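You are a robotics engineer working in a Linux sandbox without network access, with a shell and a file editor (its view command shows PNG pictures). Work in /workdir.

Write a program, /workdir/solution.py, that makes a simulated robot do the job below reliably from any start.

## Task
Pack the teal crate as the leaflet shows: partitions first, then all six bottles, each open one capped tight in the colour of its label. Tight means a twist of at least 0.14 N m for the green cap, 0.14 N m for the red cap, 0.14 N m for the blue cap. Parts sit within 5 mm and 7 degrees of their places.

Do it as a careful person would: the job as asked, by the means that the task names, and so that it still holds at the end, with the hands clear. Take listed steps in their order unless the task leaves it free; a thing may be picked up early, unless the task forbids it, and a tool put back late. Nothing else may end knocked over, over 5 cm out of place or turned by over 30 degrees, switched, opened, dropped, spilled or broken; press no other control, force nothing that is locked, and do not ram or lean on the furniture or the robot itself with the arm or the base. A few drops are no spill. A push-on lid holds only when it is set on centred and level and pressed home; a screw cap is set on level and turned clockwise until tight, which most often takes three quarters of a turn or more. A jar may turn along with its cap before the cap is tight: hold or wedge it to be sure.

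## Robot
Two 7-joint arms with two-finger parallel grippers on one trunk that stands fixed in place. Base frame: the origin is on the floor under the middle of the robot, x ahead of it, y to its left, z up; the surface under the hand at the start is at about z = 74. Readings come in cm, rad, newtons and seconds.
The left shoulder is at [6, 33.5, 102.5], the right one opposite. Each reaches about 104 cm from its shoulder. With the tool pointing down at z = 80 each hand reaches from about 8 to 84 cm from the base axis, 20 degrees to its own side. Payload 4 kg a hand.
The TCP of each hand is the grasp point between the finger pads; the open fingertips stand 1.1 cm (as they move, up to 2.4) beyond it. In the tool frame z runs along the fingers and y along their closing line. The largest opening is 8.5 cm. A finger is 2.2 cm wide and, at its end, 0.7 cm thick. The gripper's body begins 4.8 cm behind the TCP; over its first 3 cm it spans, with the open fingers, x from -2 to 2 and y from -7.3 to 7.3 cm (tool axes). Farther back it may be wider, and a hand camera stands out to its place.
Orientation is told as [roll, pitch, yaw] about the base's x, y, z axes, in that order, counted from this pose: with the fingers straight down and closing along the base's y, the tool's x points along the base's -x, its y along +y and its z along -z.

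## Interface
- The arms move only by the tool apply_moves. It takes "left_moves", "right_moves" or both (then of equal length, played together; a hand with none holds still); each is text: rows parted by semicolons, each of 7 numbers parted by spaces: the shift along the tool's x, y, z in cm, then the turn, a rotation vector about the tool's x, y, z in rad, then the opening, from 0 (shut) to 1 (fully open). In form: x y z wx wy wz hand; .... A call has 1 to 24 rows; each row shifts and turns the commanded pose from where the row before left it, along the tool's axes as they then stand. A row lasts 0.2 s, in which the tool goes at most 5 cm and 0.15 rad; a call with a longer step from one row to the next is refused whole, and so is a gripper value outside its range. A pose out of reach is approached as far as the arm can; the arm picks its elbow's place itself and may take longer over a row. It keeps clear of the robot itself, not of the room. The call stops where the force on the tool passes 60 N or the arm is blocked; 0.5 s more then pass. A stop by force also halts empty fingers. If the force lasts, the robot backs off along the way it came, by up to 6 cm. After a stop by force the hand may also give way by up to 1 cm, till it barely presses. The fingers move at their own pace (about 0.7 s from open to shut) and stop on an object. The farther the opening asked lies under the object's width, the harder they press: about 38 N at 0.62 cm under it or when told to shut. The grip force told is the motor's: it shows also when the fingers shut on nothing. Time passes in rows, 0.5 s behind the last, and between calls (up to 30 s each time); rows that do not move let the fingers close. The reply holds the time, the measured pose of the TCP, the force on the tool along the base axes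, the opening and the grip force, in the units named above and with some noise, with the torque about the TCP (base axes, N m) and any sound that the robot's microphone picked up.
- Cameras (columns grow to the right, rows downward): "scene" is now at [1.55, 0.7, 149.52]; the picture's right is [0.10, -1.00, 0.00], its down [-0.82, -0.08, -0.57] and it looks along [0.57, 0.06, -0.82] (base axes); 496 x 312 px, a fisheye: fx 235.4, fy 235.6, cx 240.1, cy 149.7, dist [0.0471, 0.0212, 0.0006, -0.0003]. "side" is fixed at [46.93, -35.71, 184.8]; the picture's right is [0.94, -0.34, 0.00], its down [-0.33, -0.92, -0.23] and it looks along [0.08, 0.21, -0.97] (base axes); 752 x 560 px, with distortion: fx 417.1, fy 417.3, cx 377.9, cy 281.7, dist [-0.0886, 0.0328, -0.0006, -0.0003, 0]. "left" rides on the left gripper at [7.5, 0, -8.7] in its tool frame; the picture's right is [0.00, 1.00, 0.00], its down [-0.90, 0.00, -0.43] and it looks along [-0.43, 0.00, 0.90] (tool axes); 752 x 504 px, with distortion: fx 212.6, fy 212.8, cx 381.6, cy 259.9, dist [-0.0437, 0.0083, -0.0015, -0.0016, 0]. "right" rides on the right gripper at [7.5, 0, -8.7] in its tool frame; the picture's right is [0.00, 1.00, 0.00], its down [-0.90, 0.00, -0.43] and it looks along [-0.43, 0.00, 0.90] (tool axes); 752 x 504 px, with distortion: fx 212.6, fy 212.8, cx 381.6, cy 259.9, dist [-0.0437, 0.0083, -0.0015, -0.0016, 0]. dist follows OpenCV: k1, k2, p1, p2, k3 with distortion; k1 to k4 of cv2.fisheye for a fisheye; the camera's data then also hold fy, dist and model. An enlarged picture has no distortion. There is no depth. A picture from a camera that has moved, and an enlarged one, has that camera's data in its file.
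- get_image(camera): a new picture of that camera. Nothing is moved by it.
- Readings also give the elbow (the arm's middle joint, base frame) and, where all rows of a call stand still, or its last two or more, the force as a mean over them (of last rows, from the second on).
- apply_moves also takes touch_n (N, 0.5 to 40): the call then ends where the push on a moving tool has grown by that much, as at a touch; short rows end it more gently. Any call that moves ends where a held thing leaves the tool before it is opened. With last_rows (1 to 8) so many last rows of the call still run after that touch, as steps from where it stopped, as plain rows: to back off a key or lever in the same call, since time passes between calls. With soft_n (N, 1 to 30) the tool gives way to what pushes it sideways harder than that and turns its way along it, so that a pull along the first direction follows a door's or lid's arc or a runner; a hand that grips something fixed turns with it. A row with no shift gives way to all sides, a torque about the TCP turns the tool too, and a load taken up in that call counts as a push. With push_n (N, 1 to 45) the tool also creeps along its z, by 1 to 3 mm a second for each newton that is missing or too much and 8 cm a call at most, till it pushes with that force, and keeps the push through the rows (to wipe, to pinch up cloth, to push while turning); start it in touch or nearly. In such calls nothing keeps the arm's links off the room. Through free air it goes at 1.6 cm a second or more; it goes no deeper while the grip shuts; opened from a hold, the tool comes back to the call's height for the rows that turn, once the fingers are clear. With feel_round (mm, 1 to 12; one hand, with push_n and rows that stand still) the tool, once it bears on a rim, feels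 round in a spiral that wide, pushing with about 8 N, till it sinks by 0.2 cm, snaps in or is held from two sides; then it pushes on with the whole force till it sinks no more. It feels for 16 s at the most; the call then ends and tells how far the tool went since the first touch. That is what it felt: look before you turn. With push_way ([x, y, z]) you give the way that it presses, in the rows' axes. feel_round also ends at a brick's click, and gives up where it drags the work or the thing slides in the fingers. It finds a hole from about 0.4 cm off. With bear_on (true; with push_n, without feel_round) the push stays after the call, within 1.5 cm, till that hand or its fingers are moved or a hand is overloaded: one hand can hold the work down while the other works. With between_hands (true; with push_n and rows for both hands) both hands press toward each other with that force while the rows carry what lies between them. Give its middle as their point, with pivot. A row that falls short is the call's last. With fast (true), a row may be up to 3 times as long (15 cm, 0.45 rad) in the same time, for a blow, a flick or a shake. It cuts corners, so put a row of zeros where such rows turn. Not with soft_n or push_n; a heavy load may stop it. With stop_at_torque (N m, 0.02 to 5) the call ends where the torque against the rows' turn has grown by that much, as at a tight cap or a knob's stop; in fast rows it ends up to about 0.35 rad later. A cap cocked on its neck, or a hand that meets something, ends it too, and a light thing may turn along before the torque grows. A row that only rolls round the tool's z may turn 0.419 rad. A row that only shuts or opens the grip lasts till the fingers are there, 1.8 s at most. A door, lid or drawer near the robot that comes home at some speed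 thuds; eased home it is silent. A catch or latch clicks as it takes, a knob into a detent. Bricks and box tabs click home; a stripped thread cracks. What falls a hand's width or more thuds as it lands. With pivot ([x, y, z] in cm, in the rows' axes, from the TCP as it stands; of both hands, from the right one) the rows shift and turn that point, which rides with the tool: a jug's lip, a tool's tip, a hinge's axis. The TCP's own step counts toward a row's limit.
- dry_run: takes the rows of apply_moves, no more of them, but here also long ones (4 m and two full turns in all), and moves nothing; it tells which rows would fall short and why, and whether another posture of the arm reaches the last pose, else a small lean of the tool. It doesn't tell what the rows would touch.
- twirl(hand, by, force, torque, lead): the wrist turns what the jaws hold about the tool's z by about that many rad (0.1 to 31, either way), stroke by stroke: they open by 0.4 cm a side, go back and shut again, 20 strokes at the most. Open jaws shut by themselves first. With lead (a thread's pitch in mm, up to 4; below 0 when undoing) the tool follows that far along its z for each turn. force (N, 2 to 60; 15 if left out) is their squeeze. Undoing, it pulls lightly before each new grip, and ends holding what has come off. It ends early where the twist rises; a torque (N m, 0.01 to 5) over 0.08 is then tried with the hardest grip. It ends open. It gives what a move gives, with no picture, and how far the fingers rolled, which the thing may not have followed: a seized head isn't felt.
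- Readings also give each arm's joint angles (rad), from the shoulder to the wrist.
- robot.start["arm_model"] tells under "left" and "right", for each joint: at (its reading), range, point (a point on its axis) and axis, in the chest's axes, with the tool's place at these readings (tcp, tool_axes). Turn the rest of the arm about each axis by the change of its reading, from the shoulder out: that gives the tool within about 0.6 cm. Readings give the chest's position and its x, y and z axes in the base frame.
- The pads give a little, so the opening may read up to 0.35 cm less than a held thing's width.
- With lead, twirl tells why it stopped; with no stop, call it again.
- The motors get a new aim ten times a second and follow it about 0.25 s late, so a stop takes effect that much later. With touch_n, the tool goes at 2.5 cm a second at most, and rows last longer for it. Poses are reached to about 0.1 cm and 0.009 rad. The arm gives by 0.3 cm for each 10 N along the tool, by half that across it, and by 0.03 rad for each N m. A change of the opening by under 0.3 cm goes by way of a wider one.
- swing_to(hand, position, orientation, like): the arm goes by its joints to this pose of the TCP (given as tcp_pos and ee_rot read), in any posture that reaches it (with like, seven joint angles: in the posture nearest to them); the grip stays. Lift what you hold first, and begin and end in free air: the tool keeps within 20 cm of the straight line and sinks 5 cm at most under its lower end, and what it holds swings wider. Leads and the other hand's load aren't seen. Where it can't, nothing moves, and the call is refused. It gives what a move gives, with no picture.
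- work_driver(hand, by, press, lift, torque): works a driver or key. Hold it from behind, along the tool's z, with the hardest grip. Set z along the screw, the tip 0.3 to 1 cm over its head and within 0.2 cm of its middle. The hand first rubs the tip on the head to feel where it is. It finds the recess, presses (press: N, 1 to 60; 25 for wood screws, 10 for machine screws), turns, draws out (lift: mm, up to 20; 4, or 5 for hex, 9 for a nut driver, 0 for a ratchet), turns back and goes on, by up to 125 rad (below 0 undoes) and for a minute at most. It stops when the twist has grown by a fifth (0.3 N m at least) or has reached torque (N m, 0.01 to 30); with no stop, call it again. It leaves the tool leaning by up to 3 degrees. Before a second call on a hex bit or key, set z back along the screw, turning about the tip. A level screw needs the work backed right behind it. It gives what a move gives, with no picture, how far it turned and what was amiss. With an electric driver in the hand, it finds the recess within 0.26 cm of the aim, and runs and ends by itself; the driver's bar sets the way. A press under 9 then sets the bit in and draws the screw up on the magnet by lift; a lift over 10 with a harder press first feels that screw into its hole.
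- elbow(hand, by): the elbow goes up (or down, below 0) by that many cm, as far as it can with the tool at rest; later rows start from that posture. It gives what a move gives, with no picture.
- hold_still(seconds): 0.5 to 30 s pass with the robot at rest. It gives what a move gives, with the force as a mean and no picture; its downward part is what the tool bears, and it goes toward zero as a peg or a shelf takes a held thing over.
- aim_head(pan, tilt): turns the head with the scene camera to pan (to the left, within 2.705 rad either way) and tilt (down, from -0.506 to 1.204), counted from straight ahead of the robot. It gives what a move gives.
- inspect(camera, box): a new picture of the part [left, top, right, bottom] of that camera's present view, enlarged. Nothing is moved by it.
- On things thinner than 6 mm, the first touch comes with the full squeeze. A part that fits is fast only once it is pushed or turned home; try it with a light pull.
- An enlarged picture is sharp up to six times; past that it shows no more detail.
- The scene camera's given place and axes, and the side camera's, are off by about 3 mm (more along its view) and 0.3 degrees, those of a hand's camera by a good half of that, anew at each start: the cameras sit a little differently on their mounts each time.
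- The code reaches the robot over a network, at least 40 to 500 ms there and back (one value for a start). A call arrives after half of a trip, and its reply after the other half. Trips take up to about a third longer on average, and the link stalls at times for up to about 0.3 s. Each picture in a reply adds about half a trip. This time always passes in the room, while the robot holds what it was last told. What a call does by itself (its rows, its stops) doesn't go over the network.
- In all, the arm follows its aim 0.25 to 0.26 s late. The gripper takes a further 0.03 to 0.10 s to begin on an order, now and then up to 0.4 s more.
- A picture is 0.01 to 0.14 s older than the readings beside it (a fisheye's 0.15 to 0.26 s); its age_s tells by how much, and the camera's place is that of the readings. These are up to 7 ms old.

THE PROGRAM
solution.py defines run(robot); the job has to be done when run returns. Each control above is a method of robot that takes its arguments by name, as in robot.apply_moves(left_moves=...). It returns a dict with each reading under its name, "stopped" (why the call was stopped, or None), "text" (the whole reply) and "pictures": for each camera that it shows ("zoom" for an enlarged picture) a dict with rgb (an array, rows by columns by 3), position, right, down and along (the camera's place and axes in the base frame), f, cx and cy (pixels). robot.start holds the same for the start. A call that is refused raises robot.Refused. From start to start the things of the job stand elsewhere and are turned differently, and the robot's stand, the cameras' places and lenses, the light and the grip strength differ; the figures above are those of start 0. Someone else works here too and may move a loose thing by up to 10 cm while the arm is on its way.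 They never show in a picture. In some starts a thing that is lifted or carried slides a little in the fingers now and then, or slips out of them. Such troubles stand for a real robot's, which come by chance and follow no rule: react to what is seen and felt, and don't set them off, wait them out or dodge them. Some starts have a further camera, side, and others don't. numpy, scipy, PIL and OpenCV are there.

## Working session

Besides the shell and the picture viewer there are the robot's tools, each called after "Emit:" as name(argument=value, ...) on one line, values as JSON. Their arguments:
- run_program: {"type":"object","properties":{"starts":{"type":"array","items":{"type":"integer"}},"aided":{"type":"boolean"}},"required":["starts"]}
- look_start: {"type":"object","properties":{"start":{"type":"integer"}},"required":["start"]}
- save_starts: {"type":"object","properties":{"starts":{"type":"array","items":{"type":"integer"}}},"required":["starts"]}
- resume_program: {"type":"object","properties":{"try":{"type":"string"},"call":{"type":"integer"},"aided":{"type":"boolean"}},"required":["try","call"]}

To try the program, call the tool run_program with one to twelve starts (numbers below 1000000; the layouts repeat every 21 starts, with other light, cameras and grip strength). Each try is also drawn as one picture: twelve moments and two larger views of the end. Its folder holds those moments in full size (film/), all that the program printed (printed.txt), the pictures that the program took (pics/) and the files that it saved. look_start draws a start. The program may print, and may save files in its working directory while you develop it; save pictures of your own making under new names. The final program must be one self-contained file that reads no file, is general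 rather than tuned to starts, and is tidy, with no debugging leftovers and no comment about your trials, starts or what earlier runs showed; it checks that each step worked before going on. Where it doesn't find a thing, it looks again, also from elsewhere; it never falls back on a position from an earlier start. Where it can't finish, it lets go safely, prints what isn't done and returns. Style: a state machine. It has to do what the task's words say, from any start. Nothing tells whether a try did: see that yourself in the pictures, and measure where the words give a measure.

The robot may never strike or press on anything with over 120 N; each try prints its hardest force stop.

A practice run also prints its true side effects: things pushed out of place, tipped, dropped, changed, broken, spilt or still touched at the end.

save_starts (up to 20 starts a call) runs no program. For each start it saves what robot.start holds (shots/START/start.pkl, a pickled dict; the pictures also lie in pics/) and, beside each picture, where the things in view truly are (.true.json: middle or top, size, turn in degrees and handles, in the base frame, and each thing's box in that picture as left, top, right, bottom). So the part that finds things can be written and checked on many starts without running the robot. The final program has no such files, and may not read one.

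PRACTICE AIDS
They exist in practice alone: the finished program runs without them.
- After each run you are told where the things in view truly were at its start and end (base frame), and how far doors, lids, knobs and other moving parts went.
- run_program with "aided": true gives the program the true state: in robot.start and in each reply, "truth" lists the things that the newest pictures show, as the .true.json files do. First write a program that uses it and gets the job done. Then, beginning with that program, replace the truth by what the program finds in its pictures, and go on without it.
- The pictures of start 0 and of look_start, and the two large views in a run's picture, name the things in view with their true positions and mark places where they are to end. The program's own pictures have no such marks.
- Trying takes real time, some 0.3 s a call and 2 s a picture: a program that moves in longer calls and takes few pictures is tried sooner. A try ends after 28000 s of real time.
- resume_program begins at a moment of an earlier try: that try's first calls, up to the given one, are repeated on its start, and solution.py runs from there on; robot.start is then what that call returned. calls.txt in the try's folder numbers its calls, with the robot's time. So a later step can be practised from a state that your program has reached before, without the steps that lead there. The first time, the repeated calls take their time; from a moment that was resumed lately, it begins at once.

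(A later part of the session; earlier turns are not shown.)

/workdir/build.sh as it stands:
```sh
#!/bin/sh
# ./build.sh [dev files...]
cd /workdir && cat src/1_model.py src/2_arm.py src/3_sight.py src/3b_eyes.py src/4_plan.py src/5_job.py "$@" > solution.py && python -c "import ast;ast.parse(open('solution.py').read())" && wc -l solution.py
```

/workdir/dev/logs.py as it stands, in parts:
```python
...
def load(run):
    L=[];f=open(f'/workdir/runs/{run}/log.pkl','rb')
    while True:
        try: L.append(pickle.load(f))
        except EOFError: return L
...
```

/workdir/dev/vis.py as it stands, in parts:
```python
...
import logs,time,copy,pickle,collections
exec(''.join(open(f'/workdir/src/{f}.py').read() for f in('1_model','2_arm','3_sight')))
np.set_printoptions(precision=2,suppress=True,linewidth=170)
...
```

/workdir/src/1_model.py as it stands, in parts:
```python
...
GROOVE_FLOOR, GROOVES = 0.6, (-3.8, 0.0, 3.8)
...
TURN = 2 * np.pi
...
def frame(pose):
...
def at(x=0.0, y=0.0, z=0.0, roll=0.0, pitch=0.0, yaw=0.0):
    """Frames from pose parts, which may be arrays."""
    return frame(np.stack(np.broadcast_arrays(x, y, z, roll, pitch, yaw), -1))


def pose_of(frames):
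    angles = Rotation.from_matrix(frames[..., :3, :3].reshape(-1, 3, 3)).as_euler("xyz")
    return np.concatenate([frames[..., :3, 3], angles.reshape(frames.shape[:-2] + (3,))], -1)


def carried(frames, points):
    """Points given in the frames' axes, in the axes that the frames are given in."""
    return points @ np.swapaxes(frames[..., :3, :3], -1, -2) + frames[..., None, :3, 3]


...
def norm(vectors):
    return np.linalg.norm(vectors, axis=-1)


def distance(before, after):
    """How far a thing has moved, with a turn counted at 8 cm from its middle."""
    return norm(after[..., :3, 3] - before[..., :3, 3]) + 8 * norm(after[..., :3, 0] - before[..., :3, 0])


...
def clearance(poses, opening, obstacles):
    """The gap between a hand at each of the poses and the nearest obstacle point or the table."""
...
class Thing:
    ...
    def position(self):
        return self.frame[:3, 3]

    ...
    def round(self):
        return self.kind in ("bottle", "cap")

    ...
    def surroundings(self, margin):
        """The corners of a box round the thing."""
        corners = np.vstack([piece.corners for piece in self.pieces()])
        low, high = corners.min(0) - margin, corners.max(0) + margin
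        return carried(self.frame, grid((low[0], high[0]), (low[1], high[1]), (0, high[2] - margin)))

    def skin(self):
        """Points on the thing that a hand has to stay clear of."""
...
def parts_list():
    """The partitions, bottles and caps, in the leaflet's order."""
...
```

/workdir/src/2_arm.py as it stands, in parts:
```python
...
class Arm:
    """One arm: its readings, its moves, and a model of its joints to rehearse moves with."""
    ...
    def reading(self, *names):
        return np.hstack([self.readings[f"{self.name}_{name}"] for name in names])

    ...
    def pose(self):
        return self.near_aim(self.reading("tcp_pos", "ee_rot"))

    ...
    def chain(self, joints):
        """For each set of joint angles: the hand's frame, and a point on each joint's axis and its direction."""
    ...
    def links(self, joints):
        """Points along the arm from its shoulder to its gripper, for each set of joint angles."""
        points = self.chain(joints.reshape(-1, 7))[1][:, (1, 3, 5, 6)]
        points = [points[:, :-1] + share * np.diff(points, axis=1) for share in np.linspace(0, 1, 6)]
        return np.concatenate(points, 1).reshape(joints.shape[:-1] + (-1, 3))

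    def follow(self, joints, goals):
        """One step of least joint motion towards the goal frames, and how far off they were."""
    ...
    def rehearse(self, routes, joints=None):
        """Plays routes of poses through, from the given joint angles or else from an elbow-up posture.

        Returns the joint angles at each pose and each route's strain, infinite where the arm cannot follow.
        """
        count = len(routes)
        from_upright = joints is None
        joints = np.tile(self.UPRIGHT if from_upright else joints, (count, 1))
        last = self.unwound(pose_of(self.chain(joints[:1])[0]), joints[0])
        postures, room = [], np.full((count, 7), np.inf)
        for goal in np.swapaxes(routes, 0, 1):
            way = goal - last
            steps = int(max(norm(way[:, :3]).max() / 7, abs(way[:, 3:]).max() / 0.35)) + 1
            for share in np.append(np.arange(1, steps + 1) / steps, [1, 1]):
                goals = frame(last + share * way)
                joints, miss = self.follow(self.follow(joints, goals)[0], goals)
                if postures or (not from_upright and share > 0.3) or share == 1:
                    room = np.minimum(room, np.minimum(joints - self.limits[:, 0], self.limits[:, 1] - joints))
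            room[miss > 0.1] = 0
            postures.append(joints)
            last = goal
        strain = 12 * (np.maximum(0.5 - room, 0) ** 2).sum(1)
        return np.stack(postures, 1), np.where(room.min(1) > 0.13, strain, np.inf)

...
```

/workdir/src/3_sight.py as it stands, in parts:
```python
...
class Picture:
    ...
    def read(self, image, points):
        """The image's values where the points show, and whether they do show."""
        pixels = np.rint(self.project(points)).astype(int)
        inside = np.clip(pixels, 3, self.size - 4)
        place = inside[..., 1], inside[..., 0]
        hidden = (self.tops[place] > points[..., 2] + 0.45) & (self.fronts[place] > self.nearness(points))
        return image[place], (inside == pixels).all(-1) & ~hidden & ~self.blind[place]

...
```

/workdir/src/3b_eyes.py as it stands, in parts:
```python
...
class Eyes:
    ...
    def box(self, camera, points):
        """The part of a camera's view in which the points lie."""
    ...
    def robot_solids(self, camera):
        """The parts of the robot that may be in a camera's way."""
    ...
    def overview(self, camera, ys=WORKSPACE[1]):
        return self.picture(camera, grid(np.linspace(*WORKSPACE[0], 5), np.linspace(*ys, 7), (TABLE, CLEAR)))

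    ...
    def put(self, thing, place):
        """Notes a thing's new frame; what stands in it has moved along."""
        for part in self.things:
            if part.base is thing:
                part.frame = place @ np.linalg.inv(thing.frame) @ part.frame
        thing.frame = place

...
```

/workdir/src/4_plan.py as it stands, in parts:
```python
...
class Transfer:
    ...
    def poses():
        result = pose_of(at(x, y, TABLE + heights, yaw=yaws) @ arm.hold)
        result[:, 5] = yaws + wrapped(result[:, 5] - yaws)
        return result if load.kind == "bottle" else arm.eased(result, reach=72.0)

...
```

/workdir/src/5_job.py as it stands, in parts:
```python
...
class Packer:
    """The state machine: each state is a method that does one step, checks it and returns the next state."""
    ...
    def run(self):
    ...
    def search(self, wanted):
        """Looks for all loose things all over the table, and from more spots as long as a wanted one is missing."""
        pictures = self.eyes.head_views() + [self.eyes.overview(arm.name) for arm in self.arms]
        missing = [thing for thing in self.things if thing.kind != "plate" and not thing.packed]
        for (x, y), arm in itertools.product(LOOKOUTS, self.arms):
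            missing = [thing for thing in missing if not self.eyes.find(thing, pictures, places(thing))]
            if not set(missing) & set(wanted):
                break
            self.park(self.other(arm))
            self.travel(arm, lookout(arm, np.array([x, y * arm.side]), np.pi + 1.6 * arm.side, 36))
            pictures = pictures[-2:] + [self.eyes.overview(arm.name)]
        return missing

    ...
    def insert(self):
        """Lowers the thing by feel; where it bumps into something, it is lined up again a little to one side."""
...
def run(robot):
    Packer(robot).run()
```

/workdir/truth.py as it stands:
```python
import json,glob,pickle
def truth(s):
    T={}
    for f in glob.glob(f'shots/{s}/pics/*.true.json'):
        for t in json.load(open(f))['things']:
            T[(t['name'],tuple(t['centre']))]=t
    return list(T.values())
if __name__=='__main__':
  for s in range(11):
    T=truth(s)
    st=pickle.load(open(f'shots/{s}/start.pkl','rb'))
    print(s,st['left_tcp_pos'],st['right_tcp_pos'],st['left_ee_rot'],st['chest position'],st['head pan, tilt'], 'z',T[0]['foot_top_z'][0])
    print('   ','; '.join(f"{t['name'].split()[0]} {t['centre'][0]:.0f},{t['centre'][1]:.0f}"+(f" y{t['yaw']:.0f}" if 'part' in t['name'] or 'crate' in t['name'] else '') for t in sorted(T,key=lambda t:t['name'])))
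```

```bash
cd /workdir && cat shots/0/pics/*scene*.true.json | python -c "
import json,sys
d=json.load(sys.stdin)
for t in (d if isinstance(d,list) else d.get('things',d)): print(t)
"; tail -30 runs/015_start1/printed.txt; df -h /workdir | tail -1; du -sh runs
```

```text
{'name': 'refill crate', 'centre': [55.8, -3.1, 77.4], 'size': [19.0, 11.4, 6.8], 'yaw': 141.0, 'tilt': 0, 'foot_top_z': [74.0, 80.8], 'box': [238, 117, 289, 168]}
{'name': 'long partition', 'centre': [75.5, 20.3, 77.6], 'size': [15.6, 0.3, 6.0], 'yaw': -70.0, 'tilt': 0, 'foot_top_z': [74.6, 80.6], 'box': [195, 96, 219, 108]}
{'name': 'short partition', 'centre': [67.7, 19.6, 77.6], 'size': [10.2, 0.3, 6.0], 'yaw': -70.0, 'tilt': 0, 'foot_top_z': [74.6, 80.6], 'box': [197, 108, 222, 120]}
{'name': 'short partition', 'centre': [72.6, 17.1, 77.6], 'size': [10.2, 0.3, 6.0], 'yaw': -70.0, 'tilt': 0, 'foot_top_z': [74.6, 80.6], 'box': [205, 101, 229, 110]}
{'name': 'ketchup bottle', 'centre': [60.2, 41.1, 81.2], 'size': [4.6, 4.6, 14.3], 'yaw': 128.0, 'tilt': 0, 'foot_top_z': [74.0, 88.3], 'box': [145, 103, 164, 135]}
{'name': 'fish sauce bottle', 'centre': [54.9, -24.5, 81.2], 'size': [4.6, 4.6, 14.3], 'yaw': 137.0, 'tilt': 0, 'foot_top_z': [74.0, 88.3], 'box': [310, 127, 330, 158]}
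{'name': 'chilli sauce bottle', 'centre': [51.1, 17.9, 81.2], 'size': [4.6, 4.6, 14.3], 'yaw': -31.0, 'tilt': 0, 'foot_top_z': [74.0, 88.3], 'box': [198, 126, 214, 157]}
{'name': 'vinegar bottle', 'centre': [84.9, -32.2, 81.0], 'size': [4.6, 4.6, 14.0], 'yaw': -37.0, 'tilt': 0, 'foot_top_z': [74.0, 88.0], 'box': [319, 80, 336, 106]}
{'name': 'soy sauce bottle', 'centre': [73.0, 2.9, 81.0], 'size': [4.6, 4.6, 14.0], 'yaw': -70.0, 'tilt': 0, 'foot_top_z': [74.0, 88.0], 'box': [245, 88, 257, 117]}
{'name': 'cooking oil bottle', 'centre': [68.8, -50.3, 81.0], 'size': [4.6, 4.6, 14.0], 'yaw': 22.0, 'tilt': 0, 'foot_top_z': [74.0, 88.0], 'box': [361, 109, 382, 136]}
{'name': 'green cap', 'centre': [62.3, -44.9, 74.8], 'size': [3.2, 3.2, 1.6], 'yaw': -9.0, 'tilt': 0, 'foot_top_z': [74.0, 75.6], 'box': [354, 138, 362, 146]}
{'name': 'red cap', 'centre': [49.7, -37.0, 74.8], 'size': [3.2, 3.2, 1.6], 'yaw': 55.0, 'tilt': 0, 'foot_top_z': [74.0, 75.6], 'box': [342, 161, 350, 170]}
{'name': 'blue cap', 'centre': [71.3, -4.7, 74.8], 'size': [3.2, 3.2, 1.6], 'yaw': -30.0, 'tilt': 0, 'foot_top_z': [74.0, 75.6]}
{'name': 'partition holder', 'centre': [72.0, 19.0, 75.0], 'size': [17.0, 11.0, 2.0], 'yaw': -70.0, 'tilt': 0, 'foot_top_z': [74.0, 76.0], 'box': [192, 101, 235, 126]}
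arc [np.float64(1.0471975511965976), np.float64(-5.235987755982988)]
turned 0.83 sunk 0.28 None [-0.4   0.3   7.7  -0.1   0.01  0.02] [ 0.06  0.11 -0.28  0.   -0.   -0.01]
turned 1.83 sunk 1.07 None [-0.1   0.    7.3   0.   -0.04  0.06] [-0.   -0.07 -1.07  0.    0.    0.01]
turned 2.3 sunk 0.89 None [ 1.1   1.2   8.2  -0.07 -0.26  0.09] [ 0.08  0.02 -0.89  0.01  0.    0.  ]
PLACED blue cap right [ 5.62 -2.41 14.  ] tilt 0 t 915.0 real 1234
holder width 3.38 [ 0.5  -0.4   0.4  -0.02  0.01 -0.03]
  twist 0.18 [-1.4  -1.    0.6   3.12 14.9 ] -0.14
  twist 0.25 [ 0.5   0.6   0.3   3.12 15.3 ] -0.2
  twist 0.28 [-0.4  -0.2  -0.3   3.12 14.8 ] -0.22
  twist 0.33 [-0.9  -1.6  -0.3   3.18 15.5 ] -0.28
holder width 3.4 [ 0.1   0.2   0.3  -0.02  0.   -0.01]
  twist 0.16 [ 0.8  -1.7   0.4   3.13 14.7 ] -0.17
  twist 0.17 [-1.4  -2.1   0.1   3.13 14.6 ] -0.18
  twist 0.23 [-1.   -0.7  -0.8   3.13 13.9 ] -0.22
  twist 0.26 [-1.9  -0.3   1.4   3.13 14.5 ] -0.23
  twist 0.27 [-1.1  -1.4   0.1   3.13 14.2 ] -0.28
MOVED cooking oil bottle [49.9  5.7 74.5  0.   0.   0. ] [49.7  5.3 74.5  0.   0.   0. ] 0
holder width 3.41 [-0.3   0.1   1.1  -0.02  0.    0.05]
  twist 0.11 [-2.6  -0.8  -0.5   3.12 12.4 ] -0.07
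  twist 0.19 [-1.3  -1.3  -0.3   3.12 12.1 ] -0.15
  twist 0.22 [ 0.4   0.8  -2.4   3.12 11.9 ] -0.19
  twist 0.28 [-1.8  -1.6  -0.1   3.12 11.9 ] -0.25
  twist 0.24 [-0.4  -2.6  -0.6   3.16 12.7 ] -0.21
  twist 0.15 [-0.3  -0.5   0.1   3.11 11.3 ] -0.15
  twist 0.21 [-1.8  -1.6   0.3   3.11 11.2 ] -0.18
  twist 0.22 [ 1.   -2.9   0.2   3.17 12.7 ] -0.1
  twist 0.18 [ 0.1  -1.1  -0.3   3.12 12.3 ] -0.17
  twist 0.3 [-2.5  -1.8   0.    3.12 11.  ] -0.16
  twist 0.3 [ 0.   -3.2   0.3   3.14 12.8 ] -0.2
PLACED crate left [0.  0.  3.4] tilt 0 t 1167.9 real 1620
/dev/vda        252G  2.5G   79G   3% /
861M	runs
```

```bash
cd /workdir && cat > dev/fake.py <<'EOF'
"""Kinematic stand-in for the robot with perfect eyes: checks the flow and the planner."""
import sys, pickle, time, copy, traceback, os
sys.path.insert(0, '/workdir')
exec(''.join(open(f'/workdir/src/{f}.py').read() for f in ('1_model', '2_arm', '3_sight', '3b_eyes', '4_plan', '5_job')))
from truth import truth
np.set_printoptions(precision=2, suppress=True, linewidth=170)
VERB = int(os.environ.get('V', 0))

def world(s):
    T = truth(s); parts = parts_list()
    crate = Thing('crate', 'crate', 'teal'); holder = Thing('partition holder', 'holder', 'wood'); leaf = Thing('leaflet', 'leaflet', 'paper')
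    fr = lambda t: at(*t['centre'][:2], t['foot_top_z'][0], yaw=np.radians(t['yaw']))
    g = lambda n: [t for t in T if t['name'] == n]
    crate.frame = fr(g('refill crate')[0]); holder.frame = fr(g('partition holder')[0])
    sh = sorted(g('short partition'), key=lambda t: t['centre'][0])
    for p in parts:
        p.frame = fr(sh.pop(0) if 'short' in p.name else g(p.name)[0])
        if p.round: p.frame = at(*p.position)
    return [leaf, crate] + parts + [holder]

def random_world(seed):
    r = np.random.default_rng(seed); parts = parts_list()
    crate = Thing('crate', 'crate', 'teal', frame=at(r.uniform(54, 70), r.uniform(-23, 5), 74, yaw=r.uniform(0, TURN)))
    holder = Thing('partition holder', 'holder', 'wood', frame=at(r.uniform(63, 78), r.uniform(17, 36), 74, yaw=r.uniform(0, TURN)))
    leaf = Thing('leaflet', 'leaflet', 'paper')
    for p, y in zip(parts[:3], r.permutation(GROOVES)): p.frame = holder.frame @ at(r.uniform(-1, 1) * (8.0 - p.length / 2), y, GROOVE_FLOOR)
    placed = [crate, holder]
    for p in parts[3:]:
        while True:
            xy = (r.uniform(43, 85), r.uniform(-55, 49)) if p.kind == 'bottle' else (r.uniform(44, 80), r.uniform(-57, 4))
            if min(norm(np.subtract(xy, (6, s * 33.5))) for s in (1, -1)) > (80 if p.kind == 'bottle' else 78): continue
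            if all(norm(q.position[:2] - xy) > 8 if q.round else norm(q.skin()[:, :2] - xy).min() > 5.5 for q in placed): break
        p.frame = at(*xy, 74); placed.append(p)
    return [leaf, crate] + parts + [holder]

class Fake:
    class Refused(Exception): pass
    def __init__(self, s, W):
        self.start = pickle.load(open(f'/workdir/shots/{s}/start.pkl', 'rb')); self.W = W
        self.A = {h: Arm(None, h, dict(self.start)) for h in ('left', 'right')}
        self.q = {h: a.joints for h, a in self.A.items()}; self.F = {h: frame(a.pose) for h, a in self.A.items()}
        self.w = {h: 8.5 for h in self.A}; self.held = {h: None for h in self.A}; self.t = 0; self.calls = 0; self.warned = set(); self.twist = 0
        self.slips = {}; self.lifted = 0
    def reply(self, stopped=None):
        self.calls += 1; r = dict(stopped=stopped, time_s=round(self.t, 1))
        for h in self.A:
            p = pose_of(self.F[h])
            r.update({f'{h}_tcp_pos': p[:3], f'{h}_ee_rot': p[3:], f'{h}_grip_width': self.w[h], f'{h}_joint angles': self.q[h], f'{h}_torque': [0, 0, self.twist], f'{h}_ft_force': [0, 0, 0]})
        return r
    def warn(self, *k):
        if k[:3] not in self.warned: self.warned.add(k[:3]); print('   WARN', *k, 't', round(self.t), STATE[0])
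    def check(self, h):
        held = self.held[h] and self.held[h][0]
        for t in self.W:
            if t.frame is None or t is held: continue
            if clearance(pose_of(self.F[h])[None], self.w[h], t.skin())[0] < -0.15 and not any(o and o[0] is t for o in self.held.values()): self.warn('hand hits', h, t.name, pose_of(self.F[h]), self.w[h])
            if held and not self.held[h][2] and t.kind not in ('plate',) and not (held.kind == 'plate' and t.kind in ('holder', 'crate')) and t is not self.true(held.bottle):
                if norm(held.skin()[:, None] - t.skin()).min() < 0.35 and not (norm((held.position - self.W[1].position)[:2]) < 7): self.warn('load hits', held.name, t.name, held.position)
    def true(self, thing): return thing and next(t for t in self.W if t.name == thing.name)
    def floor(self, t):
        if t.kind == 'cap' and any(b.kind == 'bottle' and norm((b.position - t.position)[:2]) < 1 for b in self.W): return 74.5 + 13.1
        for b, z in ((self.W[1], 74.5), (self.W[-1], 74.6)):
            l = carried(np.linalg.inv(b.frame), t.position[None])[0]
            if abs(l[0]) < 8 and abs(l[1]) < 5.3: return z
        return 74.0
    def fingers(self, h, opening):
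        held = self.held[h]
        if held and opening < held[3]: return
        if held:
            self.held[h] = None; t = held[0]
            if not held[2] and t.position[2] > self.floor(t) + 0.4: self.warn('let go high', t.name, round(t.position[2] - self.floor(t), 1))
        self.w[h] = opening
        for t in self.W:
            if t.kind not in ('plate', 'bottle', 'cap'): continue
            l = carried(np.linalg.inv(t.frame) @ self.F[h], np.array([[0, 0, -1.4]]))[0]
            if t.kind == 'plate': ok = abs(l[1]) < 0.5 and abs(l[0]) < t.length / 2 and 3 < l[2] < 6.2
            elif t.kind == 'cap': ok = norm(l[:2]) < 1.0 and 0 < l[2] < 2.2
            else: ok = norm(l[:2]) < 1.0 and 10 < l[2] < 14.5 and not any(c.kind == 'cap' and norm(c.position - t.position - (0, 0, 13)) < 1 and l[2] > 12 for c in self.W)
            side = t.kind == 'bottle' and l[2] < 12
            width = 3.4 if side else t.width
            if ok and opening < width:
                self.w[h] = width; fixed = side or t.kind == 'cap' and t.position[2] > 86
                self.held[h] = (t, np.linalg.inv(self.F[h]) @ t.frame, fixed, width); self.lifted = self.t
    def apply_moves(self, left_moves=None, right_moves=None, touch_n=None, push_n=None, push_way=None):
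        h = 'left' if left_moves else 'right'; a = self.A[h]
        rows = np.array([[float(v) for v in r.split()] for r in (left_moves or right_moves).split(';')])
        if len(rows) > 24 or norm(rows[:, :3]).max() > 5 or norm(rows[:, 3:6]).max() > 0.15 or rows[:, 6].max() > 1 or rows[:, 6].min() < 0: raise self.Refused(str(rows))
        self.t += 0.9
        for r in rows:
            S = np.eye(4); S[:3, 3] = r[:3] * a.TO_TOOL; S[:3, :3] = Rotation.from_rotvec(r[3:6] * a.TO_TOOL).as_matrix()
            G = self.F[h] @ S; q = self.q[h][None]
            for _ in range(4): q, miss = a.follow(q, G[None])
            room = np.minimum(q[0] - a.limits[:, 0], a.limits[:, 1] - q[0])
            if miss[0] > 0.3 or room.min() < 0: self.warn('cannot follow', h, STATE[0], pose_of(G), miss, room)
            self.q[h], self.F[h] = q[0], G; self.t += 0.2 if not touch_n else max(0.2, norm(r[:3]) / 2.5)
            self.fingers(h, r[6] * 8.5); held = self.held[h]
            if held and not held[2]:
                t = held[0]; t.frame = G @ held[1]
                if t.position[2] < self.floor(t) - 0.02:
                    if not touch_n: self.warn('presses', t.name, STATE[0], t.position)
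                    self.F[h] = at(z=self.floor(t) - t.position[2]) @ G; t.frame = self.F[h] @ held[1]
                    if t.kind == 'cap' and t.position[2] > 86: self.held[h] = (t, held[1], True, held[3]); t.frame = at(*t.position[:2], 87.2)
                    return self.reply('touch')
                if self.slips.get(t.name) and t.position[2] > self.floor(t) + 2 and self.t > self.lifted + self.slips[t.name][0]:
                    self.slips[t.name].pop(0); self.held[h] = None; self.w[h] = 0; print('   SLIP', t.name, t.position)
                    t.frame = at(*t.position[:2], self.floor(t), yaw=pose_of(t.frame)[5]); return self.reply('left the tool')
            self.twist = self.twist + 0.05 if STATE[0] == 'tighten' and held else 0
            self.check(h)
        return self.reply()
    def swing_to(self, hand, position, orientation, like):
        a = self.A[hand]; G = frame([*position, *orientation]); q = np.array(like)[None]
        for _ in range(8): q, miss = a.follow(q, G[None])
        if miss[0] > 0.3: raise self.Refused('no posture')
        self.t += 1 + 2.5 * abs(q[0] - self.q[hand]).max()
        other = 'left' if hand == 'right' else 'right'
        for qq in np.linspace(self.q[hand], q[0], 12):
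            self.F[hand] = a.chain(qq[None])[0][0]; self.check(hand)
            if norm(a.links(qq)[:, None] - self.A[other].links(self.q[other])).min() < 11: self.warn('arms close', hand, STATE[0])
        self.q[hand], self.F[hand] = q[0], G
        return self.reply()
    def hold_still(self, seconds): self.t += seconds + 0.4; return self.reply()
    def aim_head(self, **k): return self.reply()
    def get_image(self, camera): return dict(self.reply(), pictures=self.start['pictures'])

STATE = ['']
class Eyes(Eyes):
    shots = 0
    def picture(self, camera, points): self.box(camera, points); self.robot.t += 0.6; self.shots += 1; return None
    def mask(self, pictures, thing): pass
    def calibrate_hand(self, *a): pass
    def calibrate_head(self, *a): pass
    def see(self, thing, reach):
        t = self.robot.true(thing)
        if t.frame is None or thing.frame is not None and norm(t.position - thing.position) > reach: return False
        F = at(*t.position) if t.round else t.frame
        if not t.round and thing.frame is not None and F[:3, 0] @ thing.frame[:3, 0] < 0: F = F @ at(yaw=np.pi)
        self.put(thing, F); return True
    def find(self, thing, pictures, frames):
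        t = self.robot.true(thing)
        return t.frame is not None and norm(frames[:, :3, 3] - t.position).min() < 2 and self.see(thing, 999)
    def find_plates(self, pictures, holder):
        for p in self.things:
            if p.kind == 'plate' and not p.packed: p.frame = p.base = None; self.see(p, 999); p.base = holder
    def locate(self, arm, thing): self.picture(arm.name, thing.surroundings(3)); return self.see(thing, 3)
    def locate_mouth(self, arm, bottle): self.picture(arm.name, bottle.surroundings(3)); self.see(bottle, 3)
    def refresh(self, arm):
        self.overview('scene'); self.overview(arm.name); moved = False
        for t in self.things:
            if t.frame is not None and t.base is None and t is not arm.load:
                b = t.frame; self.see(t, 13); moved |= distance(b, t.frame) > 1
        return moved
    def in_hand(self, arm): self.picture(arm.name, arm.load.surroundings(1.5)); return arm.hold

def trace(name):
    f = getattr(Packer, name)
    def g(self):
        STATE[0] = name; t0 = time.process_time()
        try: r = f(self)
        except Trouble: raise
        except Exception: traceback.print_exc(); raise SystemExit
        dt = time.process_time() - t0; CPU[name] = CPU.get(name, 0) + dt
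        if VERB: print(f'{self.arm.robot.t:7.1f} {name:14s} {self.thing.name:22s} {self.arm.name[0]} cpu {dt:.1f}', self.arm.aim)
        return r
    setattr(Packer, name, g)
CPU = {}
for n in 'survey calibrate choose_side choose_part find_partitions approach grasp lift carry line_up insert screw release hold_bottle take_cap tighten let_go inspect_work recover look_in_crate'.split(): trace(n)

if __name__ == '__main__':
    for s in map(int, sys.argv[1:]):
        W = world(s) if s < 100 else random_world(s)
        R = Fake(s if s < 100 else s % 11, W); print('START', s, pose_of(W[1].frame)[[0, 1, 5]], pose_of(W[-1].frame)[[0, 1, 5]]); CPU.clear()
        if os.environ.get('SLIP'): R.slips = {'ketchup bottle': [4, 8], 'red cap': [6]}
        P = Packer(R); P.run(); print('  t', round(R.t), 'calls', R.calls, 'pics', P.eyes.shots, 'cpu', {k: round(v) for k, v in CPU.items() if v > 2})
EOF
V=1 timeout 550 python dev/fake.py 0 2>&1 | tail -150
```

```text
START 0 [55.8  -3.1   2.46] [72.   19.   -1.22]
   23.6 survey         crate                  l cpu 1.0 [ 40.    44.   110.     0.    -0.4    5.28]
   96.8 calibrate      crate                  l cpu 3.9 [ 40.    44.   110.     0.    -0.4    5.28]
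   99.2 choose_side    crate                  l cpu 0.4 [ 40.    44.   110.     0.    -0.4    5.28]
   99.2 choose_part    long partition         l cpu 0.0 [ 40.    44.   110.     0.    -0.4    5.28]
  109.8 find_partitions long partition         l cpu 0.4 [ 70.05  19.43 100.    -0.04  -0.     1.28]
  114.0 approach       long partition         l cpu 1.0 [75.24 20.21 98.   -0.15  0.06  1.92]
  124.4 grasp          long partition         l cpu 0.6 [75.24 20.21 80.83 -0.05  0.    1.92]
  128.4 lift           long partition         l cpu 0.3 [75.04 20.13 85.02 -0.05  0.    1.92]
  139.6 carry          long partition         l cpu 1.6 [55.8  -3.1  96.43  0.    0.    2.46]
  143.5 line_up        long partition         l cpu 0.2 [55.8  -3.1  88.23  0.    0.    2.46]
  156.9 insert         long partition         l cpu 1.5 [55.8  -3.1  80.73  0.    0.    2.46]
  162.6 release        long partition         l cpu 0.3 [55.8  -3.1  98.    0.    0.    2.46]
  162.6 choose_part    first short partition  l cpu 0.0 [55.8  -3.1  98.    0.    0.    2.46]
  170.2 approach       first short partition  l cpu 1.5 [66.78 22.14 98.    0.    0.    5.06]
  180.6 grasp          first short partition  l cpu 0.7 [66.78 22.14 80.83  0.    0.    5.06]
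  184.6 lift           first short partition  l cpu 0.3 [66.78 22.14 85.03  0.    0.    5.06]
  191.3 carry          first short partition  l cpu 0.8 [55.4   0.7  96.43  0.    0.    4.03]
  195.2 line_up        first short partition  l cpu 0.2 [55.4   0.7  88.23  0.    0.    4.03]
  208.6 insert         first short partition  l cpu 1.2 [55.4   0.7  80.73  0.    0.    4.03]
  214.3 release        first short partition  l cpu 0.3 [55.4   0.7  98.    0.    0.    4.03]
  214.3 choose_part    second short partition l cpu 0.0 [55.4   0.7  98.    0.    0.    4.03]
  218.8 approach       second short partition l cpu 1.1 [73.52 14.56 98.    0.13 -0.09  5.06]
  229.2 grasp          second short partition l cpu 0.6 [73.52 14.56 80.83  0.    0.    5.06]
  233.2 lift           second short partition l cpu 0.3 [73.52 14.56 85.03  0.    0.    5.06]
  239.9 carry          second short partition l cpu 0.8 [56.2  -6.9  96.43  0.    0.    4.03]
  243.8 line_up        second short partition l cpu 0.2 [56.2  -6.9  88.23  0.    0.    4.03]
  257.2 insert         second short partition l cpu 1.4 [56.2  -6.9  80.73 -0.    0.    4.03]
  262.9 release        second short partition l cpu 0.3 [56.2  -6.9  98.   -0.    0.    4.03]
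  262.9 choose_part    ketchup bottle         l cpu 0.0 [56.2  -6.9  98.   -0.    0.    4.03]
  275.1 approach       ketchup bottle         l cpu 1.6 [60.2  41.1  98.46  0.    0.    0.79]
  284.9 grasp          ketchup bottle         l cpu 0.5 [60.2  41.1  88.46  0.    0.    0.79]
  288.5 lift           ketchup bottle         l cpu 0.2 [60.2  41.1  91.46  0.    0.    0.79]
  293.2 carry          ketchup bottle         l cpu 0.6 [59.43 24.32 91.46  0.    0.    0.79]
  297.5 carry          ketchup bottle         l cpu 0.5 [59.05 10.92 91.46  0.    0.    0.79]
  302.0 carry          ketchup bottle         l cpu 0.4 [53.3   2.4  96.26  0.    0.    0.79]
  303.2 line_up        ketchup bottle         l cpu 0.0 [53.3   2.4  96.26  0.    0.    0.79]
  316.4 insert         ketchup bottle         l cpu 1.4 [53.3   2.4  88.96  0.    0.    0.79]
  321.5 release        ketchup bottle         l cpu 0.2 [53.3   2.4  98.    0.    0.    0.79]
  321.5 choose_part    fish sauce bottle      l cpu 0.0 [53.3   2.4  98.    0.    0.    0.79]
  339.8 approach       fish sauce bottle      r cpu 1.8 [ 54.9  -24.5   98.46   0.     0.     4.97]
  349.6 grasp          fish sauce bottle      r cpu 0.5 [ 54.9  -24.5   88.46   0.     0.     4.97]
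  353.2 lift           fish sauce bottle      r cpu 0.2 [ 54.9  -24.5   91.46   0.     0.     4.97]
  356.9 carry          fish sauce bottle      r cpu 0.4 [ 53.   -18.    91.46   0.     0.     4.97]
  362.2 carry          fish sauce bottle      r cpu 0.7 [57.5  -1.   97.76  0.    0.    4.97]
  363.4 line_up        fish sauce bottle      r cpu 0.0 [57.5  -1.   97.76  0.    0.    4.97]
  377.4 insert         fish sauce bottle      r cpu 1.6 [57.5  -1.   88.96  0.    0.    4.97]
  382.5 release        fish sauce bottle      r cpu 0.3 [57.5  -1.   98.    0.    0.    4.97]
  382.5 choose_part    chilli sauce bottle    r cpu 0.0 [57.5  -1.   98.    0.    0.    4.97]
  391.5 approach       chilli sauce bottle    r cpu 1.5 [51.1  17.9  98.46 -0.12  0.02  2.62]
  401.3 grasp          chilli sauce bottle    r cpu 0.5 [51.1  17.9  88.46  0.    0.    2.62]
  404.9 lift           chilli sauce bottle    r cpu 0.2 [51.1  17.9  91.46  0.    0.    2.62]
  409.6 carry          chilli sauce bottle    r cpu 0.5 [62.47  5.71 91.46  0.    0.    2.62]
  414.7 carry          chilli sauce bottle    r cpu 0.6 [61.7  -4.4  97.76  0.    0.    2.62]
  415.9 line_up        chilli sauce bottle    r cpu 0.0 [61.7  -4.4  97.76  0.    0.    2.62]
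  429.9 insert         chilli sauce bottle    r cpu 1.7 [61.7  -4.4  88.96 -0.   -0.    2.62]
  435.0 release        chilli sauce bottle    r cpu 0.3 [61.7  -4.4  98.   -0.   -0.    2.62]
  435.0 choose_part    vinegar bottle         r cpu 0.0 [61.7  -4.4  98.   -0.   -0.    2.62]
  446.1 approach       vinegar bottle         r cpu 1.3 [ 84.29 -31.85  98.76   0.02  -0.49   5.75]
  455.9 grasp          vinegar bottle         r cpu 0.6 [ 84.29 -31.85  88.76   0.    -0.45   5.76]
  459.5 lift           vinegar bottle         r cpu 0.2 [ 84.29 -31.85  91.76   0.    -0.45   5.76]
  464.2 carry          vinegar bottle         r cpu 0.8 [ 69.13 -23.8   91.76   0.    -0.45   5.92]
  468.9 carry          vinegar bottle         r cpu 0.6 [ 53.99 -15.76  91.76   0.    -0.45   6.07]
  473.0 carry          vinegar bottle         r cpu 0.5 [44.82 -9.91 91.76  0.   -0.45  6.18]
  477.5 carry          vinegar bottle         r cpu 0.5 [49.2  -1.8  98.06  0.   -0.45  6.28]
  478.7 line_up        vinegar bottle         r cpu 0.0 [49.2  -1.8  98.06  0.   -0.45  6.28]
  492.7 insert         vinegar bottle         r cpu 1.7 [49.2  -1.8  89.26 -0.   -0.45  6.28]
  497.8 release        vinegar bottle         r cpu 0.3 [49.2  -1.8  98.   -0.   -0.45  6.28]
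  497.8 choose_part    soy sauce bottle       r cpu 0.0 [49.2  -1.8  98.   -0.   -0.45  6.28]
  519.4 approach       soy sauce bottle       l cpu 2.1 [72.72  2.9  98.64 -0.04 -0.27  0.01]
  529.2 grasp          soy sauce bottle       l cpu 0.6 [72.72  2.9  88.64  0.   -0.17  0.  ]
  532.8 lift           soy sauce bottle       l cpu 0.3 [72.72  2.9  91.64  0.   -0.17  0.  ]
  538.9 carry          soy sauce bottle       l cpu 1.0 [ 53.82  -5.2  104.44   0.    -0.17   0.  ]
  540.1 line_up        soy sauce bottle       l cpu 0.0 [ 53.82  -5.2  104.44   0.    -0.17   0.  ]
  557.3 insert         soy sauce bottle       l cpu 2.4 [53.82 -5.2  89.14  0.   -0.17 -0.  ]
  562.4 release        soy sauce bottle       l cpu 0.3 [53.82 -5.2  98.    0.   -0.17 -0.  ]
  562.4 choose_part    cooking oil bottle     l cpu 0.0 [53.82 -5.2  98.    0.   -0.17 -0.  ]
  579.7 approach       cooking oil bottle     r cpu 1.6 [ 68.8  -50.3   98.51   0.01   0.02   3.4 ]
  589.5 grasp          cooking oil bottle     r cpu 0.6 [ 68.8  -50.3   88.51   0.     0.     3.4 ]
  593.1 lift           cooking oil bottle     r cpu 0.2 [ 68.8  -50.3   91.51   0.     0.     3.4 ]
  597.8 carry          cooking oil bottle     r cpu 0.7 [ 65.33 -35.33  91.51   0.     0.     3.4 ]
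  602.5 carry          cooking oil bottle     r cpu 0.6 [ 60.52 -19.64  91.51   0.     0.     3.4 ]
  607.2 carry          cooking oil bottle     r cpu 0.5 [58.3  -8.6  97.81  0.    0.    3.4 ]
  608.4 line_up        cooking oil bottle     r cpu 0.0 [58.3  -8.6  97.81  0.    0.    3.4 ]
  622.4 insert         cooking oil bottle     r cpu 1.7 [58.3  -8.6  89.01 -0.   -0.    3.4 ]
  627.5 release        cooking oil bottle     r cpu 0.3 [58.3 -8.6 98.  -0.  -0.   3.4]
  627.5 choose_part    green cap              r cpu 0.0 [58.3 -8.6 98.  -0.  -0.   3.4]
  635.5 approach       green cap              r cpu 1.2 [ 62.3  -44.9   98.     0.     0.     4.97]
  646.1 grasp          green cap              r cpu 0.7 [ 62.3  -44.9   76.66   0.     0.     4.97]
  649.5 lift           green cap              r cpu 0.2 [ 62.3  -44.9   79.16   0.     0.     4.97]
  654.2 carry          green cap              r cpu 0.6 [ 54.46 -29.51  79.16   0.     0.     4.97]
  658.9 carry          green cap              r cpu 0.6 [ 46.61 -14.13  79.16   0.     0.     4.97]
  664.2 carry          green cap              r cpu 0.6 [49.9  -1.8  92.16  0.    0.    4.97]
  670.2 line_up        green cap              r cpu 0.4 [49.9  -1.8  92.16  0.    0.    4.97]
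  678.1 insert         green cap              r cpu 0.6 [49.9  -1.8  90.26  0.    0.    4.97]
  734.3 screw          green cap              r cpu 6.3 [49.9  -1.8  90.26  0.    0.    4.87]
  739.2 release        green cap              r cpu 0.2 [49.9  -1.8  98.    0.    0.    4.87]
  739.2 choose_part    red cap                r cpu 0.0 [49.9  -1.8  98.    0.    0.    4.87]
  745.7 approach       red cap                r cpu 1.7 [ 49.7  -37.    98.     0.     0.     5.76]
  756.3 grasp          red cap                r cpu 0.6 [ 49.7  -37.    76.66   0.     0.     5.76]
  759.7 lift           red cap                r cpu 0.2 [ 49.7  -37.    79.16   0.     0.     5.76]
  764.4 carry          red cap                r cpu 0.6 [ 47.27 -19.9   79.16   0.     0.     6.15]
  770.1 carry          red cap                r cpu 0.7 [54.1  -5.2  92.16  0.    0.    6.54]
  776.1 line_up        red cap                r cpu 0.4 [54.1  -5.2  92.16  0.    0.    6.54]
  784.0 insert         red cap                r cpu 0.5 [54.1  -5.2  90.26  0.    0.    6.54]
  839.4 screw          red cap                r cpu 6.1 [54.1  -5.2  90.26  0.    0.    5.92]
  844.3 release        red cap                r cpu 0.2 [54.1  -5.2  98.    0.    0.    5.92]
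  844.3 choose_part    blue cap               r cpu 0.0 [54.1  -5.2  98.    0.    0.    5.92]
  848.5 approach       blue cap               r cpu 1.8 [71.3  -4.7  98.    0.19 -0.07  5.49]
  859.1 grasp          blue cap               r cpu 0.7 [71.3  -4.7  76.66  0.    0.    5.5 ]
  862.5 lift           blue cap               r cpu 0.2 [71.3  -4.7  79.16  0.    0.    5.5 ]
  868.6 carry          blue cap               r cpu 0.8 [58.3  -8.6  92.16  0.    0.    6.54]
  874.6 line_up        blue cap               r cpu 0.4 [58.3  -8.6  92.16  0.    0.    6.54]
  882.5 insert         blue cap               r cpu 0.6 [58.3  -8.6  90.26 -0.   -0.    6.54]
  937.9 screw          blue cap               r cpu 5.5 [58.3  -8.6  90.26 -0.   -0.    5.92]
  942.8 release        blue cap               r cpu 0.2 [58.3  -8.6  98.   -0.   -0.    5.92]
  942.8 choose_part    green cap              r cpu 0.0 [58.3  -8.6  98.   -0.   -0.    5.92]
  972.9 hold_bottle    green cap              l cpu 2.8 [48.25 -2.48 85.89 -0.   -1.43  0.39]
  985.5 take_cap       green cap              r cpu 0.8 [49.9  -1.8  90.06  0.    0.    3.93]
 1003.5 tighten        green cap              r cpu 0.2 [49.9  -1.8  90.06  0.    0.    3.23]
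 1016.5 let_go         green cap              r cpu 1.0 [ 40.  -44.  110.    0.   -0.4   1. ]
 1016.5 choose_part    red cap                r cpu 0.0 [ 40.  -44.  110.    0.   -0.4   1. ]
 1041.3 hold_bottle    red cap                r cpu 3.0 [53.28 -6.78 85.89 -0.   -1.43  1.09]
 1055.1 take_cap       red cap                l cpu 0.8 [54.05 -4.99 90.19  0.    0.14  1.83]
 1073.1 tighten        red cap                l cpu 0.3 [54.19 -5.   90.19  0.    0.14  1.13]
 1090.5 let_go         red cap                l cpu 1.0 [ 40.    44.   110.     0.    -0.4    5.28]
 1090.5 choose_part    blue cap               l cpu 0.0 [ 40.    44.   110.     0.    -0.4    5.28]
 1106.2 hold_bottle    blue cap               r cpu 2.6 [ 57.98 -10.35  85.89  -0.    -1.43   1.39]
 1117.8 take_cap       blue cap               l cpu 0.9 [58.3  -8.6  90.06  0.    0.    4.97]
 1135.8 tighten        blue cap               l cpu 0.3 [58.3  -8.6  90.06  0.    0.    4.27]
 1149.3 let_go         blue cap               l cpu 1.0 [ 40.    44.   110.     0.    -0.4    5.28]
 1149.3 choose_part    blue cap               l cpu 0.0 [ 40.    44.   110.     0.    -0.4    5.28]
 1163.7 inspect_work   blue cap               r cpu 0.4 [ 54.09  -4.14 100.     0.     0.     5.33]
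The crate is packed and the caps are tight.
  t 1174 calls 441 pics 219 cpu {'calibrate': 4, 'approach': 18, 'grasp': 7, 'lift': 3, 'carry': 16, 'insert': 16, 'release': 3, 'screw': 18, 'hold_bottle': 8, 'take_cap': 3, 'let_go': 3}
```

```bash
cd /workdir && cat > dev/watch.py <<'EOF'


# ---- dev only: logging
import pickle, time, traceback
np.set_printoptions(precision=2, suppress=True, linewidth=200)
TRUE_NAME = {"crate": "refill crate", "first short partition": "short partition", "second short partition": "short partition"}
DEV = dict(state="", seen=[], n=0, packer=None, calls=0, T0=time.time(), truth=[])
def say(*a):
    with open("log.txt", "a") as f: print(*a, file=f)
def note(truth):
    if not truth: return
    DEV["truth"] = truth
    names = {t["name"] for t in truth}
    keep = [t for t in DEV["seen"] if t["name"] not in names or (t["name"] == "short partition" and sum(u["name"] == "short partition" for u in truth) < 2 and all(norm(np.subtract(t["centre"], u["centre"])) > 3 for u in truth if u["name"] == t["name"]))]
    for t in truth:
        old = [u for u in DEV["seen"] if u["name"] == t["name"]]
        pk = DEV["packer"]
        if old and pk and TRUE_NAME.get(pk.thing.name, pk.thing.name) != t["name"] and min(norm(np.subtract(u["centre"], t["centre"])) for u in old) > 0.7:
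            say("   TRUE MOVE", t["name"], [u["centre"] for u in old], "->", t["centre"], "tilt", t["tilt"], "yaw", t["yaw"])
    DEV["seen"] = keep + list(truth)
def versus(thing, F):
    c = [t for t in DEV["seen"] if t["name"] == TRUE_NAME.get(thing.name, thing.name)]
    if not c or thing.kind == "leaflet": return ""
    mid = lambda t: carried(F, np.array([[0, 0, t["size"][2] / 2]]))[0]
    t = min(c, key=lambda t: norm(np.subtract(t["centre"], mid(t))))
    s = f"err {mid(t) - t['centre']}"
    if not thing.round: s += f" yaw {(np.degrees(pose_of(F)[5]) - t['yaw'] + 90) % 180 - 90:.1f}"
    return s + (f" TILT {t['tilt']}" if t["tilt"] else "") + ("" if any(t is u for u in DEV["truth"]) else " (old)")
class Spy:
    def __init__(self, robot): self._r = robot; self.start = robot.start; self.Refused = robot.Refused; note(robot.start.get("truth"))
    def __getattr__(self, k):
        f = getattr(self._r, k)
        def g(**a):
            r = f(**a); DEV["calls"] += 1
            if k in ("inspect", "get_image"): note(r.get("truth"))
            if r.get("stopped"): say("   stop:", DEV["calls"], str(r["stopped"])[:150])
            snd = [l for l in r.get("text", "").splitlines() if "sound" in l.lower() or "thud" in l.lower() or "crack" in l.lower()]
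            if snd: say("   sound:", snd)
            if k == "inspect": DEV["zoom"] = r["pictures"]["zoom"]
            return r
        return g
def patch(cls, name):
    def deco(g):
        f = getattr(cls, name); setattr(cls, name, lambda self, *a, **k: g(f, self, *a, **k))
    return deco
@patch(Eyes, "picture")
def _(f, self, camera, points):
    p = f(self, camera, points); d = dict(DEV["zoom"]); d["rgb"] = cv2.imencode(".png", d["rgb"])[1]; pk = DEV["packer"]
    pickle.dump(dict(pic=d, n=DEV["n"], arm=camera, cam=p.camera, table=self.table_colours.get(camera, 170.0), tag=DEV["state"], name=pk.thing.name, solids=self.robot_solids(camera),
                     hands={a.name: (a.pose, a.width, a.load and a.load.name, a.hold) for a in pk.arms}, seen=list(DEV["seen"]), truth=DEV["truth"], time=pk.arm.readings["time_s"],
                     belief={t.name: (t.frame, t.base and t.base.name, t.capped) for t in self.things}), open("log.pkl", "ab"))
    DEV["n"] += 1
    return p
@patch(Eyes, "accept")
def _(f, self, thing, seen, least):
    r = f(self, thing, seen, least)
    say(f"   see#{DEV['n'] - 1} {thing.name}: {'ok' if r else 'NO'} {seen.score:.2f}={seen.colour:.2f}*{seen.fit.quality:.2f} n{seen.fit.points}", pose_of(seen.frame)[[0, 1, 5]], versus(thing, seen.frame))
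    return r
@patch(Eyes, "calibrate_hand")
def _(f, self, arm, pictures, crate):
    f(self, arm, pictures, crate); c = pose_of(self.corrections[arm.name]); say("   cal", arm.name, c[:3], np.degrees(c[3:]), versus(crate, crate.frame))
@patch(Eyes, "calibrate_head")
def _(f, self, crate):
    f(self, crate); say("   cal head", self.head_shift)
@patch(Eyes, "locate_mouth")
def _(f, self, arm, bottle):
    b = bottle.frame; r = f(self, arm, bottle); say(f"   mouth#{DEV['n'] - 1} moved", bottle.position - b[:3, 3], versus(bottle, bottle.frame)); return r
@patch(Eyes, "in_hand")
def _(f, self, arm, *a):
    h = f(self, arm, *a); hand = frame(arm.pose); pk = DEV["packer"]
    d = pose_of(h @ np.linalg.inv(pk.plan.hold))
    say(f"   inhand#{DEV['n'] - 1} vs plan {d[:3]} {np.degrees(d[4]):.1f} w {arm.width} plan:", versus(arm.load, hand @ np.linalg.inv(pk.plan.hold)), "seen:", versus(arm.load, hand @ np.linalg.inv(h)))
    return h
@patch(Arm, "move")
def _(f, self, *poses, **k):
    r = f(self, *poses, **k)
    if r or "push_n" in k or "touch_n" in k: say(f"   move {'stopped' if r else 'done'} off {(self.pose - poses[-1])}", "F", self.reading("ft_force"), "T", self.reading("torque"), "w", self.width)
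    return r
@patch(Arm, "wait")
def _(f, self, *a):
    f(self, *a)
    if DEV["state"] == "tighten": say("   twist", self.reading("torque"), self.reading("ft_force"), self.width, self.reading("gripper_force"), round(self.pose[5], 2))
def watch(name):
    @patch(Packer, name)
    def _(f, self):
        DEV["state"], DEV["packer"] = name, self; t0 = time.process_time()
        say(f"{self.arm.readings['time_s']:7.1f} c{DEV['calls']} {name} [{self.thing.name}] real {time.time() - DEV['T0']:.0f}")
        try: return f(self)
        except Trouble as e:
            say("   TROUBLE", e)
            if DEV.get("quit"): self.thing.failures = 99
            raise
        except Exception: say(traceback.format_exc()); print(traceback.format_exc()); self.thing.failures = 99; raise
        finally: say(f"     .. {self.arm.name} {self.arm.aim} cpu {time.process_time() - t0:.1f}")
for _n in [k for k, v in vars(Packer).items() if callable(v) and "self." + k in STATES_SRC] if False else STATES: watch(_n)
def run(robot):
    pickle.dump(dict(robot.start), open("start.pkl", "wb"))
    Packer(Spy(robot)).run()
EOF
python - <<'EOF'
import re
s=open('/workdir/dev/watch.py').read()
s=s.replace('''for _n in [k for k, v in vars(Packer).items() if callable(v) and "self." + k in STATES_SRC] if False else STATES: watch(_n)''',
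'''for _n in "survey calibrate choose_side choose_part find_partitions approach grasp lift carry line_up insert screw release hold_bottle take_cap tighten let_go inspect_work recover look_in_crate finish regrasp set_down turn_over stand_up".split():
    if hasattr(Packer, _n): watch(_n)''')
open('/workdir/dev/watch.py','w').write(s)
EOF
./build.sh dev/watch.py
(OMP_NUM_THREADS=1 nohup python dev/fake.py 1 2 3 4 5 6 7 8 9 10 > tmp/fake1.txt 2>&1 &) ; sleep 1; echo started
```

```text
1804 solution.py
started
```

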